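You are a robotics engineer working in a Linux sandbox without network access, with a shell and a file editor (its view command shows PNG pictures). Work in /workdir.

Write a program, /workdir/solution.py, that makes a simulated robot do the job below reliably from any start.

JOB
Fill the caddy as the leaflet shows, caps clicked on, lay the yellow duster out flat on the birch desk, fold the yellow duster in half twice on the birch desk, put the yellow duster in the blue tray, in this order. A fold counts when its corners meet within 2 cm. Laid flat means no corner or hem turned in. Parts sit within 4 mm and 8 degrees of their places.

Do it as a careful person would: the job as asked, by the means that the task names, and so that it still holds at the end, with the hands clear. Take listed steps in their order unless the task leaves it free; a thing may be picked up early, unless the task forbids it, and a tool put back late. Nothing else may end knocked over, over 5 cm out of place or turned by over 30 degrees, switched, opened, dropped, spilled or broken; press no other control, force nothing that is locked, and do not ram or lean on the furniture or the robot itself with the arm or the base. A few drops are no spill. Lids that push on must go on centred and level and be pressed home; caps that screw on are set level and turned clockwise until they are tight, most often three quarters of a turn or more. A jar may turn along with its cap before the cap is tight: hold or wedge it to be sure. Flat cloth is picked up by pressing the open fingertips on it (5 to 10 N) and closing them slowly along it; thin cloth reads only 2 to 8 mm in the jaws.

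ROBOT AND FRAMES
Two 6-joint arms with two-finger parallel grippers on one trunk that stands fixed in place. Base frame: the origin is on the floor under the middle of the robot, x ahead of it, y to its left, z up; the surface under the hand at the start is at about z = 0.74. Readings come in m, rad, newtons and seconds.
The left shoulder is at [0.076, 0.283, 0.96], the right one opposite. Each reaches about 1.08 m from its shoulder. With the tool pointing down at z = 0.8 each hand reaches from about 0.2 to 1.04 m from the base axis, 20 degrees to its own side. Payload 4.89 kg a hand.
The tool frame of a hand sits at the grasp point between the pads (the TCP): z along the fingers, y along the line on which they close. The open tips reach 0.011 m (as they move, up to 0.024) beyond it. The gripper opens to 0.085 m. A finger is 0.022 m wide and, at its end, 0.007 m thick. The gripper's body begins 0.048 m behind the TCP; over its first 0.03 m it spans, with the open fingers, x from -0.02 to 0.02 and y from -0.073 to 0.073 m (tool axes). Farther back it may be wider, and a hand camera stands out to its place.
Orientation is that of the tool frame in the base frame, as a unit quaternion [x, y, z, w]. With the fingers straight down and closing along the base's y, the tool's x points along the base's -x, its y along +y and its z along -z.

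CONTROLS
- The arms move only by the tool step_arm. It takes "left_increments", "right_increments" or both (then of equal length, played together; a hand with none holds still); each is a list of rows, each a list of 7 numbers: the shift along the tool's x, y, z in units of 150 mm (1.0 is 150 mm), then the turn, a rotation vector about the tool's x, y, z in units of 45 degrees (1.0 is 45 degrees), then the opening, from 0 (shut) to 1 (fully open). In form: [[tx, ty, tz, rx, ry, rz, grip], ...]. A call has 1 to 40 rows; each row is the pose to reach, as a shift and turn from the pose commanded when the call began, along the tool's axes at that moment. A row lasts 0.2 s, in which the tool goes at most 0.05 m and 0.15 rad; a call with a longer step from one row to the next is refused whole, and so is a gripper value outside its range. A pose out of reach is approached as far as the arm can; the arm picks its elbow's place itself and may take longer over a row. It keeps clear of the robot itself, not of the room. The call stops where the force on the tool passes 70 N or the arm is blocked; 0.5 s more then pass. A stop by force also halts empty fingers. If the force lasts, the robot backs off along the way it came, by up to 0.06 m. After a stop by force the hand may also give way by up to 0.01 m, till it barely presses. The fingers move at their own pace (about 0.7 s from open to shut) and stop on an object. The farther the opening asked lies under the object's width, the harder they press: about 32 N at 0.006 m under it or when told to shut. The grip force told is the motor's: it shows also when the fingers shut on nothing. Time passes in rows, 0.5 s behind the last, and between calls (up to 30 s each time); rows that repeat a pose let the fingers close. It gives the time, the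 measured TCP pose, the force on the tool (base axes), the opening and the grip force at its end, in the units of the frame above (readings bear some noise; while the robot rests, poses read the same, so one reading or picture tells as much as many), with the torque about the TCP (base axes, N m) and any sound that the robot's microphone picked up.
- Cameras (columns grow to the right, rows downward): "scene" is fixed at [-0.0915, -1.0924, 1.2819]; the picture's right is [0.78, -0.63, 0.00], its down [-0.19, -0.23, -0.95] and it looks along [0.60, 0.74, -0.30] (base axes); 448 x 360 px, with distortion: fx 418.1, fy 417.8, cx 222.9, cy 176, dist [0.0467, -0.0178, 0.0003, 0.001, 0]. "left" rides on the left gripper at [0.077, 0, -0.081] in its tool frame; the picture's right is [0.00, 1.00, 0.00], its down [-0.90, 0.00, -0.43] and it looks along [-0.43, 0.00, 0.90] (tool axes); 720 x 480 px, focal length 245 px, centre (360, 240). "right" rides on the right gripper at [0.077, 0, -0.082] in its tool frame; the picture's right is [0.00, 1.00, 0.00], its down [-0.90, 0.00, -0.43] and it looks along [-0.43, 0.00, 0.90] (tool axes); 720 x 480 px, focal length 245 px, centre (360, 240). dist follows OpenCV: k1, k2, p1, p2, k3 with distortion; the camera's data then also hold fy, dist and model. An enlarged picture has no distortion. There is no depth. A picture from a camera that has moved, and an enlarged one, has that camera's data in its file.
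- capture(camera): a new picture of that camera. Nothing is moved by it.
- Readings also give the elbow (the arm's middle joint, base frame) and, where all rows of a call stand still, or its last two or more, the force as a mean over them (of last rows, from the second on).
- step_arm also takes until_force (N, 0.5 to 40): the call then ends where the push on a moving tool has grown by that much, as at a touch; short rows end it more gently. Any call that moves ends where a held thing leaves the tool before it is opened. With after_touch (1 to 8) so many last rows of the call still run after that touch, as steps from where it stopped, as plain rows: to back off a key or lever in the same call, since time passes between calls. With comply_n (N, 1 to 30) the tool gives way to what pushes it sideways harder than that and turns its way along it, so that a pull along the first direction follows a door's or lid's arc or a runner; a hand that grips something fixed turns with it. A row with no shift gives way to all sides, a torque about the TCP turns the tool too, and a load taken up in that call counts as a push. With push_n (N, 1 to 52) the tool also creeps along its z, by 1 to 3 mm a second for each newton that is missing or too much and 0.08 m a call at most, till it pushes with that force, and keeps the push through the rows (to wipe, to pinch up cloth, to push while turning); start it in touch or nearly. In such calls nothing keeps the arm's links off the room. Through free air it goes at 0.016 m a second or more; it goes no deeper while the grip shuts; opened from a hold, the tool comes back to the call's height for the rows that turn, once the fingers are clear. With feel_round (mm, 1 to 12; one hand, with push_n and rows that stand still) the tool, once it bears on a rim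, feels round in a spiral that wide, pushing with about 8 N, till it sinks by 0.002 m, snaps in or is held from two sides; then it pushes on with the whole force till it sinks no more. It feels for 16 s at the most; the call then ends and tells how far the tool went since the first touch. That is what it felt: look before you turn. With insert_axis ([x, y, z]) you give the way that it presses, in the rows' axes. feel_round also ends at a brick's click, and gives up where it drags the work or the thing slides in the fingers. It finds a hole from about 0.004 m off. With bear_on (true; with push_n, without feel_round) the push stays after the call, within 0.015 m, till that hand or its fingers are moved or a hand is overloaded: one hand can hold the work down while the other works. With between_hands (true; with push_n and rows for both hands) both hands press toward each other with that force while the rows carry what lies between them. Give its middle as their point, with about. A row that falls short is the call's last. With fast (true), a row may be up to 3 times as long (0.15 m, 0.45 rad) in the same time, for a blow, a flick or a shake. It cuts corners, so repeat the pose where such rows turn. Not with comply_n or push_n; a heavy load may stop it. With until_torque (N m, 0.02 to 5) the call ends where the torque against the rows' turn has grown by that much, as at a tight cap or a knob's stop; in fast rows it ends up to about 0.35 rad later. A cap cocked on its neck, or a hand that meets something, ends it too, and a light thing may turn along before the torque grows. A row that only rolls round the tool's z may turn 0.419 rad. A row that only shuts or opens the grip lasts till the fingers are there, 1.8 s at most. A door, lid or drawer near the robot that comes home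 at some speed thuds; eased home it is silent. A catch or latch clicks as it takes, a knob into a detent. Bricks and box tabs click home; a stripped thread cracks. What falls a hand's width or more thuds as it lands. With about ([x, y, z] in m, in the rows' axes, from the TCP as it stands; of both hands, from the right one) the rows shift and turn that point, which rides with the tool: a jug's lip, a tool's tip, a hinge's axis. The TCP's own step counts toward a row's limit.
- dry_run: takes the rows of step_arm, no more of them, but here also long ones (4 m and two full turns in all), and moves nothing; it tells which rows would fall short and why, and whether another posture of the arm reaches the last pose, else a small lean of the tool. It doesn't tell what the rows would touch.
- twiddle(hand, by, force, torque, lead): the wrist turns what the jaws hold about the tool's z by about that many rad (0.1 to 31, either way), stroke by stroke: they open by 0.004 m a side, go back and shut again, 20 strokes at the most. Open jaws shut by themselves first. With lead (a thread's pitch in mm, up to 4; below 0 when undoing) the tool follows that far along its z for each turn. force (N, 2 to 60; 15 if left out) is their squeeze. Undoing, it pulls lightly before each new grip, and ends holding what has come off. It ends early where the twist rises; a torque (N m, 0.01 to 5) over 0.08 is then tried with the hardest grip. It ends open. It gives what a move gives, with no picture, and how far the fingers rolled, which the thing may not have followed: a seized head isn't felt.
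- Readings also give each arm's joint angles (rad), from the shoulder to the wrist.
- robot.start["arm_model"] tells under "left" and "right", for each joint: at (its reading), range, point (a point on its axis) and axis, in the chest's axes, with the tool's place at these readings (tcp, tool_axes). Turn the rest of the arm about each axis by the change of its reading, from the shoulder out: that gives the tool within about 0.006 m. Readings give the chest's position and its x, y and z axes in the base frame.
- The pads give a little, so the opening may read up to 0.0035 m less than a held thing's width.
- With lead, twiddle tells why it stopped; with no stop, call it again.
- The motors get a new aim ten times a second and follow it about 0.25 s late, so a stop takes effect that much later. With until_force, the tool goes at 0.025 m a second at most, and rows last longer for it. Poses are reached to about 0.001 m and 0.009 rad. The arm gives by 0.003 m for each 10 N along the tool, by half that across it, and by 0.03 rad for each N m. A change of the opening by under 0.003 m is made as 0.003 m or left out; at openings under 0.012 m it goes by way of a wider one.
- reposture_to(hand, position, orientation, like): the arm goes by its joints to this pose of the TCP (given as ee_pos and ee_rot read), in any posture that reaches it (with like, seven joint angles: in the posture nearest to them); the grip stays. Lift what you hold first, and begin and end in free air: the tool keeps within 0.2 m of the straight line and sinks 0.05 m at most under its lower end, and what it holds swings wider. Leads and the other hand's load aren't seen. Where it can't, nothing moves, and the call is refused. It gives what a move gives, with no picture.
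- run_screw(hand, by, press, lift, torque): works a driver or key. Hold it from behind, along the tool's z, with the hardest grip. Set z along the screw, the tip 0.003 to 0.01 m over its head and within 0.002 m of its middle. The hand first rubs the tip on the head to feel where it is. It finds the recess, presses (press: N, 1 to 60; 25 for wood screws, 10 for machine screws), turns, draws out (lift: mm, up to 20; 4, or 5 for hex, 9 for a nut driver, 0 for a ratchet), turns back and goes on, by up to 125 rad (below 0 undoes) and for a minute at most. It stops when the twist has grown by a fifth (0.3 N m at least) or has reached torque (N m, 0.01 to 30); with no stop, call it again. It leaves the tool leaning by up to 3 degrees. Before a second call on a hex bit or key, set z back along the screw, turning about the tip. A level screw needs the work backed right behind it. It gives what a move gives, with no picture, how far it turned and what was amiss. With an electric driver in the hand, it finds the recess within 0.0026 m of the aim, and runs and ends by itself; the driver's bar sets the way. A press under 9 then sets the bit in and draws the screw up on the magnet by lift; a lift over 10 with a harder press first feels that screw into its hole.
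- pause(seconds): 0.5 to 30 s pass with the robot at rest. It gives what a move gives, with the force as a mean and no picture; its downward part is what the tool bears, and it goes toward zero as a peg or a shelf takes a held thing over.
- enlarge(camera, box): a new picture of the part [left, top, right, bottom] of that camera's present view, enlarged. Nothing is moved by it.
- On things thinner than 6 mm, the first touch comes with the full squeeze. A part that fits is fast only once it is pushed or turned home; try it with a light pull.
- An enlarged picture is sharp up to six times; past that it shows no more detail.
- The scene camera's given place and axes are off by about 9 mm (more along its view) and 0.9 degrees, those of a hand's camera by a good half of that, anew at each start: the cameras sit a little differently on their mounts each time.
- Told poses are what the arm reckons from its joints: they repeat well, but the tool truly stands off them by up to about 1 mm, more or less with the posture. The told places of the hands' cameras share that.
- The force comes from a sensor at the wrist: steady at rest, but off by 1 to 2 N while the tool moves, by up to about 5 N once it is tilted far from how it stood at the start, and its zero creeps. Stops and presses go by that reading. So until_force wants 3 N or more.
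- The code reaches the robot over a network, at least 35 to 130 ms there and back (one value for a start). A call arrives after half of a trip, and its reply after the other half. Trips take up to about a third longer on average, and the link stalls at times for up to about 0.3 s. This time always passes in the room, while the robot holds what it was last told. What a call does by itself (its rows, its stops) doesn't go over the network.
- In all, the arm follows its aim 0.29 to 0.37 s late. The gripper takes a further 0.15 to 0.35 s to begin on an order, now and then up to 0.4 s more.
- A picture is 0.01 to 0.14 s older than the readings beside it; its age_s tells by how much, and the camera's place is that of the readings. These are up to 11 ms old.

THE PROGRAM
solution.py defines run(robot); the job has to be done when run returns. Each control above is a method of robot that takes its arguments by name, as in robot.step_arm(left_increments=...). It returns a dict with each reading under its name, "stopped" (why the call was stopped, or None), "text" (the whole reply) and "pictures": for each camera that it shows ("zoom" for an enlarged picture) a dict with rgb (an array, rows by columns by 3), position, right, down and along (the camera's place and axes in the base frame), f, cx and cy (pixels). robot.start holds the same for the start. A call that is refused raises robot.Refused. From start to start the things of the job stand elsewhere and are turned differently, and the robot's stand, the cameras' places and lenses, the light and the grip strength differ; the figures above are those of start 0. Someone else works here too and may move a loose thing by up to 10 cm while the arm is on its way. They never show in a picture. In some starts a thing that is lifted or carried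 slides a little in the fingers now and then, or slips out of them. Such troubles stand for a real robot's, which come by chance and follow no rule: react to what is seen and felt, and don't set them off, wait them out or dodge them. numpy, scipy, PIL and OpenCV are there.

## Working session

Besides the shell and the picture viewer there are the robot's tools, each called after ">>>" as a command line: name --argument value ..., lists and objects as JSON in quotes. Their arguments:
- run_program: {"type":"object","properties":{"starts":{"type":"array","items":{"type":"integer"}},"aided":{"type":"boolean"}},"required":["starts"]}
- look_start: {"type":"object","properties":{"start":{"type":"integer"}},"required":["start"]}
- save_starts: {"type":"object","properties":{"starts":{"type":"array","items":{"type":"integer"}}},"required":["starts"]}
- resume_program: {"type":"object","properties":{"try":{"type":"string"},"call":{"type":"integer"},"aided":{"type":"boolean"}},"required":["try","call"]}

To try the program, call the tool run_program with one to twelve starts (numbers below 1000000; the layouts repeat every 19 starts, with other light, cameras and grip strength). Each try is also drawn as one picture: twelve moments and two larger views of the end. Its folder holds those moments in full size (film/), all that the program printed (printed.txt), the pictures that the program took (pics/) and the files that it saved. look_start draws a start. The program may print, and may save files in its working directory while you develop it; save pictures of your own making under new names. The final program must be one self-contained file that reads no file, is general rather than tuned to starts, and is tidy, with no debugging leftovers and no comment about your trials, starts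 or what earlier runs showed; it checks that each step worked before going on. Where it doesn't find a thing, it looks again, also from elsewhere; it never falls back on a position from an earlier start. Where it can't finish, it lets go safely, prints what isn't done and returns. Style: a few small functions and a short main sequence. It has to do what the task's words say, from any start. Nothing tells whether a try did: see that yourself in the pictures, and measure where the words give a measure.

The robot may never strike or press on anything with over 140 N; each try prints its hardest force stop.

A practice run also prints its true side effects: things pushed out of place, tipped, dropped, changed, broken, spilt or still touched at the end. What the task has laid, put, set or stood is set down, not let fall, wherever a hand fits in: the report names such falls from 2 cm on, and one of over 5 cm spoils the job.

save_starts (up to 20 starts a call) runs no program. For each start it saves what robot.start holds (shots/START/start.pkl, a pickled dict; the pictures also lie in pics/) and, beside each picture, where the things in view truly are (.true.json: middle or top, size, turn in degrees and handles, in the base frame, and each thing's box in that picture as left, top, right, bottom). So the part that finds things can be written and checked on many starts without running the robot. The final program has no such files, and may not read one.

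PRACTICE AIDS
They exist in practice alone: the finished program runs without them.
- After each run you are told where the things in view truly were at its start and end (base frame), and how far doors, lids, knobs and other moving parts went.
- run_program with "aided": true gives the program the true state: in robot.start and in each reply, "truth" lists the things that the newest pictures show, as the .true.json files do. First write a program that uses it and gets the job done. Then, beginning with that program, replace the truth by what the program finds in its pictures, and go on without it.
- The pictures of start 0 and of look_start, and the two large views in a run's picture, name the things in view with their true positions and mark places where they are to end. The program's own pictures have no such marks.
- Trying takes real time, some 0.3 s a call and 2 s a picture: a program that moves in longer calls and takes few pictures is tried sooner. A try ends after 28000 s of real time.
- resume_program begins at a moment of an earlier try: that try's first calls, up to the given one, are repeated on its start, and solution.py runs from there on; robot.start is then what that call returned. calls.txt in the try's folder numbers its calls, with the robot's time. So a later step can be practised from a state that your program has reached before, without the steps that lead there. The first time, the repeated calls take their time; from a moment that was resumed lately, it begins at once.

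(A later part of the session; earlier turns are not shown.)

```bash
cd /workdir && for s in 12 18; do echo == $s; awk '/^LEAN left/{n++} n==1{print} n==2{exit}' runs/038_start$s/log.txt | cut -c1-260 | head -14; done; echo; grep -h "STOP" runs/038_start*/log.txt | grep -v "changed by as much" | cut -c1-260 | head -20;  grep -h "SHORT" runs/038_start*/log.txt | head
```

```text
== 12
LEAN left 0.65
LEAN right 0.95
  #129 t=302.2 re=1735 l n=11 aim=[0.389, 0.275, 0.817, -1.031, -0.199, 0.191, 0.07] d=[1.6, 0.4, -0.5] F=[1.2, -0.5, -0.1] op=0.07 gf=0.0  
  #129 t=302.2 re=1735 r n=11 aim=[0.389, -0.131, 0.817, 1.031, -0.199, -0.191, 0.07] d=[0.6, -0.4, -1.2] F=[0.0, 0.0, -2.9] op=0.07 gf=0.1  
  #130 t=305.6 re=1740 l n=35 aim=[0.389, 0.215, 0.777, -1.031, -0.199, 0.191, 0.07] d=[-0.1, 60.4, -19.7] F=[1.6, -0.6, -0.2] op=0.0712 gf=0.0  STOP stopped in row 14 (right hand): the force on the tool changed by as mu
  #130 t=305.6 re=1740 r n=35 aim=[0.389, -0.071, 0.777, 1.031, -0.199, -0.191, 0.07] d=[0.5, -60.3, -18.0] F=[-2.1, -1.1, -1.1] op=0.0728 gf=0.2  STOP stopped in row 14 (right hand): the force on the tool changed by as mu
  #131 t=308.2 re=1743 l n=6 aim=[0.377, 0.335, 0.757, -1.026, -0.205, 0.199, 0.05] d=[0.0, 0.0, 1.0] F=[1.7, -0.1, -0.3] op=0.05 gf=0.1  
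  #131 t=308.2 re=1743 r n=6 aim=[0.377, -0.192, 0.759, 1.024, -0.202, -0.192, 0.05] d=[0.3, -0.4, 0.0] F=[0.7, 0.6, -3.3] op=0.05 gf=0.0  
  #132 t=310.6 re=1746 l n=4 aim=[0.377, 0.335, 0.89, -1.027, -0.203, 0.195, 0.05] d=[0.7, -0.4, 0.2] F=[1.2, -0.4, -0.8] op=0.05 gf=0.1  
  #132 t=310.6 re=1746 r n=4 aim=[0.377, -0.192, 0.89, 1.025, -0.202, -0.191, 0.05] d=[1.4, -0.6, -0.4] F=[0.1, 0.2, -3.7] op=0.05 gf=0.2  
  #133 t=314.2 re=1751 l n=10 aim=[0.6, 0.08, 1.14, 0.0, 0.0, 0.0, 0.085] d=[-0.3, -0.2, -0.8] F=[0.6, -0.1, -0.4] op=0.0848 gf=0.0  
  #133 t=314.2 re=1751 r n=10 aim=[0.5, -0.32, 1.0, 0.0, 0.0, 0.0, 0.05] d=[-0.9, 0.3, -0.3] F=[0.3, 0.6, 0.5] op=0.05 gf=0.0  
lane [0.62, 0.085, 0.74] 0.22 0.402
LOOK 12 call 134 t 314.2 (0.97, 0.749, [[0.377, -0.101, 0.739], [0.379, 0.241, 0.734], [0.731, 0.249, 0.741], [0.73, -0.099, 0.741]])
== 18
LEAN left 0.75
LEAN right 0.95
  #95 t=222.2 re=1194 l n=11 aim=[0.39, 0.194, 0.817, -1.031, -0.199, 0.191, 0.07] d=[-1.6, -0.2, 1.0] F=[-0.2, -0.8, 1.1] op=0.0699 gf=0.0  
  #95 t=222.2 re=1194 r n=11 aim=[0.39, -0.215, 0.817, 1.031, -0.199, -0.191, 0.07] d=[-0.4, -0.1, 0.1] F=[-2.0, 1.6, 4.9] op=0.0703 gf=0.1  
  #96 t=225.6 re=1199 l n=35 aim=[0.39, 0.134, 0.777, -1.031, -0.199, 0.191, 0.07] d=[0.1, 60.4, -15.5] F=[0.8, -0.8, 3.5] op=0.0714 gf=0.1  STOP stopped in row 14 (left hand): the force on the tool changed by as muc
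  #96 t=225.6 re=1199 r n=35 aim=[0.39, -0.155, 0.777, 1.031, -0.199, -0.191, 0.07] d=[0.3, -60.0, -15.8] F=[-1.0, 0.9, 7.8] op=0.0718 gf=0.1  STOP stopped in row 14 (left hand): the force on the tool changed by as muc
  #97 t=228.1 re=1202 l n=6 aim=[0.378, 0.254, 0.761, -1.026, -0.204, 0.192, 0.05] d=[0.0, -0.3, -0.7] F=[-0.1, -1.3, 0.4] op=0.0498 gf=0.2  
  #97 t=228.1 re=1203 r n=6 aim=[0.379, -0.274, 0.761, 1.026, -0.202, -0.197, 0.05] d=[-0.1, -0.3, -0.4] F=[-1.9, 2.0, 4.9] op=0.0502 gf=0.0  
  #98 t=229.8 re=1206 l n=4 aim=[0.378, 0.254, 0.89, -1.028, -0.203, 0.196, 0.05] d=[-0.4, -0.5, 0.5] F=[0.1, -0.5, -0.1] op=0.0498 gf=0.1  
  #98 t=229.8 re=1206 r n=4 aim=[0.379, -0.275, 0.89, 1.029, -0.201, -0.193, 0.05] d=[-0.0, 0.5, -0.1] F=[-1.9, 1.2, 4.8] op=0.0502 gf=0.0  
  #99 t=233.4 re=1212 l n=10 aim=[0.6, 0.0, 1.14, 0.0, 0.0, 0.0, 0.085] d=[0.0, 1.3, 1.4] F=[-0.6, -0.1, -1.1] op=0.0851 gf=0.0  
  #99 t=233.4 re=1212 r n=10 aim=[0.5, -0.4, 1.0, 0.0, 0.0, 0.0, 0.05] d=[-0.3, 0.4, -1.3] F=[-0.3, 0.3, 0.0] op=0.0502 gf=0.0  
lane [0.62, 0.0, 0.74] 0.245 0.402
LOOK 9 call 100 t 233.4 (0.98, 0.747, [[0.381, -0.181, 0.726], [0.727, -0.188, 0.745], [0.734, 0.166, 0.743], [0.38, 0.167, 0.746]])

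  #47 t=95.6 re=525 l n=13 aim=[0.425, 0.225, 1.13, 0.0, -0.0, -1.624, 0.0] d=[-0.6, -33.2, 0.4] F=[0.7, -2.3, -0.4] op=0.0036 gf=9.3  STOP stopped in row 7 (right hand): the force on the tool changed by as muc
  #47 t=95.6 re=525 r n=13 aim=[0.425, -0.044, 1.13, 0.0, -0.0, 0.758, 0.0] d=[-0.1, 32.4, -0.4] F=[-1.8, 1.8, 0.3] op=0.0024 gf=31.7  STOP stopped in row 7 (right hand): the force on the tool changed by as muc
  #63 t=133.9 re=687 l n=8 aim=[0.71, 0.279, 0.76, 0.0, 0.0, -0.588, 0.05] d=[0.1, 0.4, 3.9] F=[0.2, 0.2, 0.6] op=0.0504 gf=0.3  STOP stopped in row 8 (right hand): the force on the tool changed by as muc
  #63 t=133.9 re=687 r n=8 aim=[0.72, 0.101, 0.76, 0.0, 0.0, 1.524, 0.05] d=[0.5, 0.5, 4.3] F=[-1.6, -0.2, 2.2] op=0.0499 gf=0.5  STOP stopped in row 8 (right hand): the force on the tool changed by as muc
  #67 t=143.9 re=768 l n=13 aim=[0.425, 0.311, 1.13, 0.0, -0.0, -0.579, 0.0] d=[1.5, -39.6, 1.0] F=[0.3, -1.0, 0.0] op=0.0029 gf=9.8  STOP stopped in row 5 (right hand): the force on the tool changed by as muc
  #67 t=143.9 re=768 r n=13 aim=[0.425, 0.055, 1.13, 0.0, -0.0, 1.53, 0.0] d=[-0.3, 37.9, -0.1] F=[-0.7, 0.1, -0.1] op=0.0024 gf=3.0  STOP stopped in row 5 (right hand): the force on the tool changed by as muc
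  #78 t=172.2 re=913 l n=5 aim=[0.559, 0.214, 0.89, -0.006, -0.008, 0.666, 0.085] d=[-1.2, -0.2, -54.2] F=[0.0, 0.8, -0.2] op=0.0852 gf=0.2  STOP stopped in row 4 (left hand): the held thing left the tool; the comman
  #78 t=172.2 re=913 r n=5 aim=[0.682, 0.057, 0.89, 0.002, 0.001, 0.664, 0.085] d=[0.1, 0.1, -53.8] F=[-0.4, -0.6, -0.6] op=0.0848 gf=0.1  STOP stopped in row 4 (left hand): the held thing left the tool; the comman
  #108 t=244.7 re=1219 l n=8 aim=[0.749, 0.269, 0.76, 0.0, 0.0, -0.816, 0.05] d=[0.1, 0.4, 3.8] F=[0.4, -0.2, 1.5] op=0.0499 gf=0.3  STOP stopped in row 8 (right hand): the force on the tool changed by as muc
  #108 t=244.7 re=1219 r n=8 aim=[0.751, -0.017, 0.76, 0.0, 0.0, 0.828, 0.05] d=[0.7, 0.2, 3.1] F=[-1.5, -0.4, 2.1] op=0.0499 gf=0.2  STOP stopped in row 8 (right hand): the force on the tool changed by as muc
  #67 t=157.8 re=985 l n=13 aim=[0.46, 0.288, 1.13, 0.0, -0.0, 0.878, 0.0] d=[-0.4, -20.9, -0.6] F=[-0.2, -1.8, -0.8] op=0.002 gf=35.2  STOP stopped in row 10 (right hand): the force on the tool changed by as mu
  #67 t=157.8 re=985 r n=13 aim=[0.46, -0.008, 1.13, 0.0, -0.0, 2.718, 0.0] d=[0.7, 20.1, 1.4] F=[0.5, 2.3, -0.3] op=0.0063 gf=10.2  STOP stopped in row 10 (right hand): the force on the tool changed by as mu
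  #76 t=180.4 re=1100 l n=8 aim=[0.781, 0.265, 0.76, 0.0, 0.0, -0.362, 0.05] d=[0.2, 0.2, 4.0] F=[-0.5, 0.6, 0.6] op=0.0505 gf=0.0  STOP stopped in row 8 (right hand): the force on the tool changed by as muc
  #76 t=180.4 re=1100 r n=8 aim=[0.806, 0.001, 0.76, 0.0, 0.0, 1.245, 0.05] d=[0.1, 0.4, 6.6] F=[0.4, -0.5, 2.5] op=0.0502 gf=0.4  STOP stopped in row 8 (right hand): the force on the tool changed by as muc
  #80 t=191.7 re=1195 l n=12 aim=[0.461, 0.285, 1.13, 0.0, -0.0, -0.406, 0.0] d=[0.5, -26.4, -0.1] F=[-1.0, -0.6, -1.1] op=0.0023 gf=35.1  STOP stopped in row 8 (right hand): the force on the tool changed by as muc
  #80 t=191.7 re=1195 r n=12 aim=[0.461, -0.035, 1.13, 0.0, -0.0, 1.205, 0.0] d=[-0.0, 26.2, -0.2] F=[0.6, 0.5, -0.7] op=0.0036 gf=34.3  STOP stopped in row 8 (right hand): the force on the tool changed by as muc
  #93 t=225.9 re=1394 l n=12 aim=[0.46, 0.282, 1.13, 0.0, -0.0, -0.382, 0.0] d=[-0.5, -26.4, -0.5] F=[-1.1, -1.2, -0.7] op=0.0036 gf=8.0  STOP stopped in row 7 (right hand): the force on the tool changed by as muc
  #93 t=225.9 re=1394 r n=12 aim=[0.46, -0.038, 1.13, 0.0, -0.0, 0.778, 0.0] d=[0.8, 24.7, 0.2] F=[0.3, 0.6, 0.0] op=0.0036 gf=35.0  STOP stopped in row 7 (right hand): the force on the tool changed by as muc
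  #102 t=248.0 re=1510 l n=8 aim=[0.744, 0.167, 0.76, 0.0, 0.0, -1.999, 0.05] d=[-0.1, -0.4, 3.7] F=[-0.2, 0.6, 0.5] op=0.0505 gf=0.4  STOP stopped in row 8 (right hand): the force on the tool changed by as muc
  #102 t=248.0 re=1510 r n=8 aim=[0.839, -0.04, 0.76, 0.0, 0.0, 0.216, 0.05] d=[0.6, -0.1, 5.9] F=[-0.1, -0.4, 2.1] op=0.0505 gf=0.2  STOP stopped in row 8 (right hand): the force on the tool changed by as muc
```

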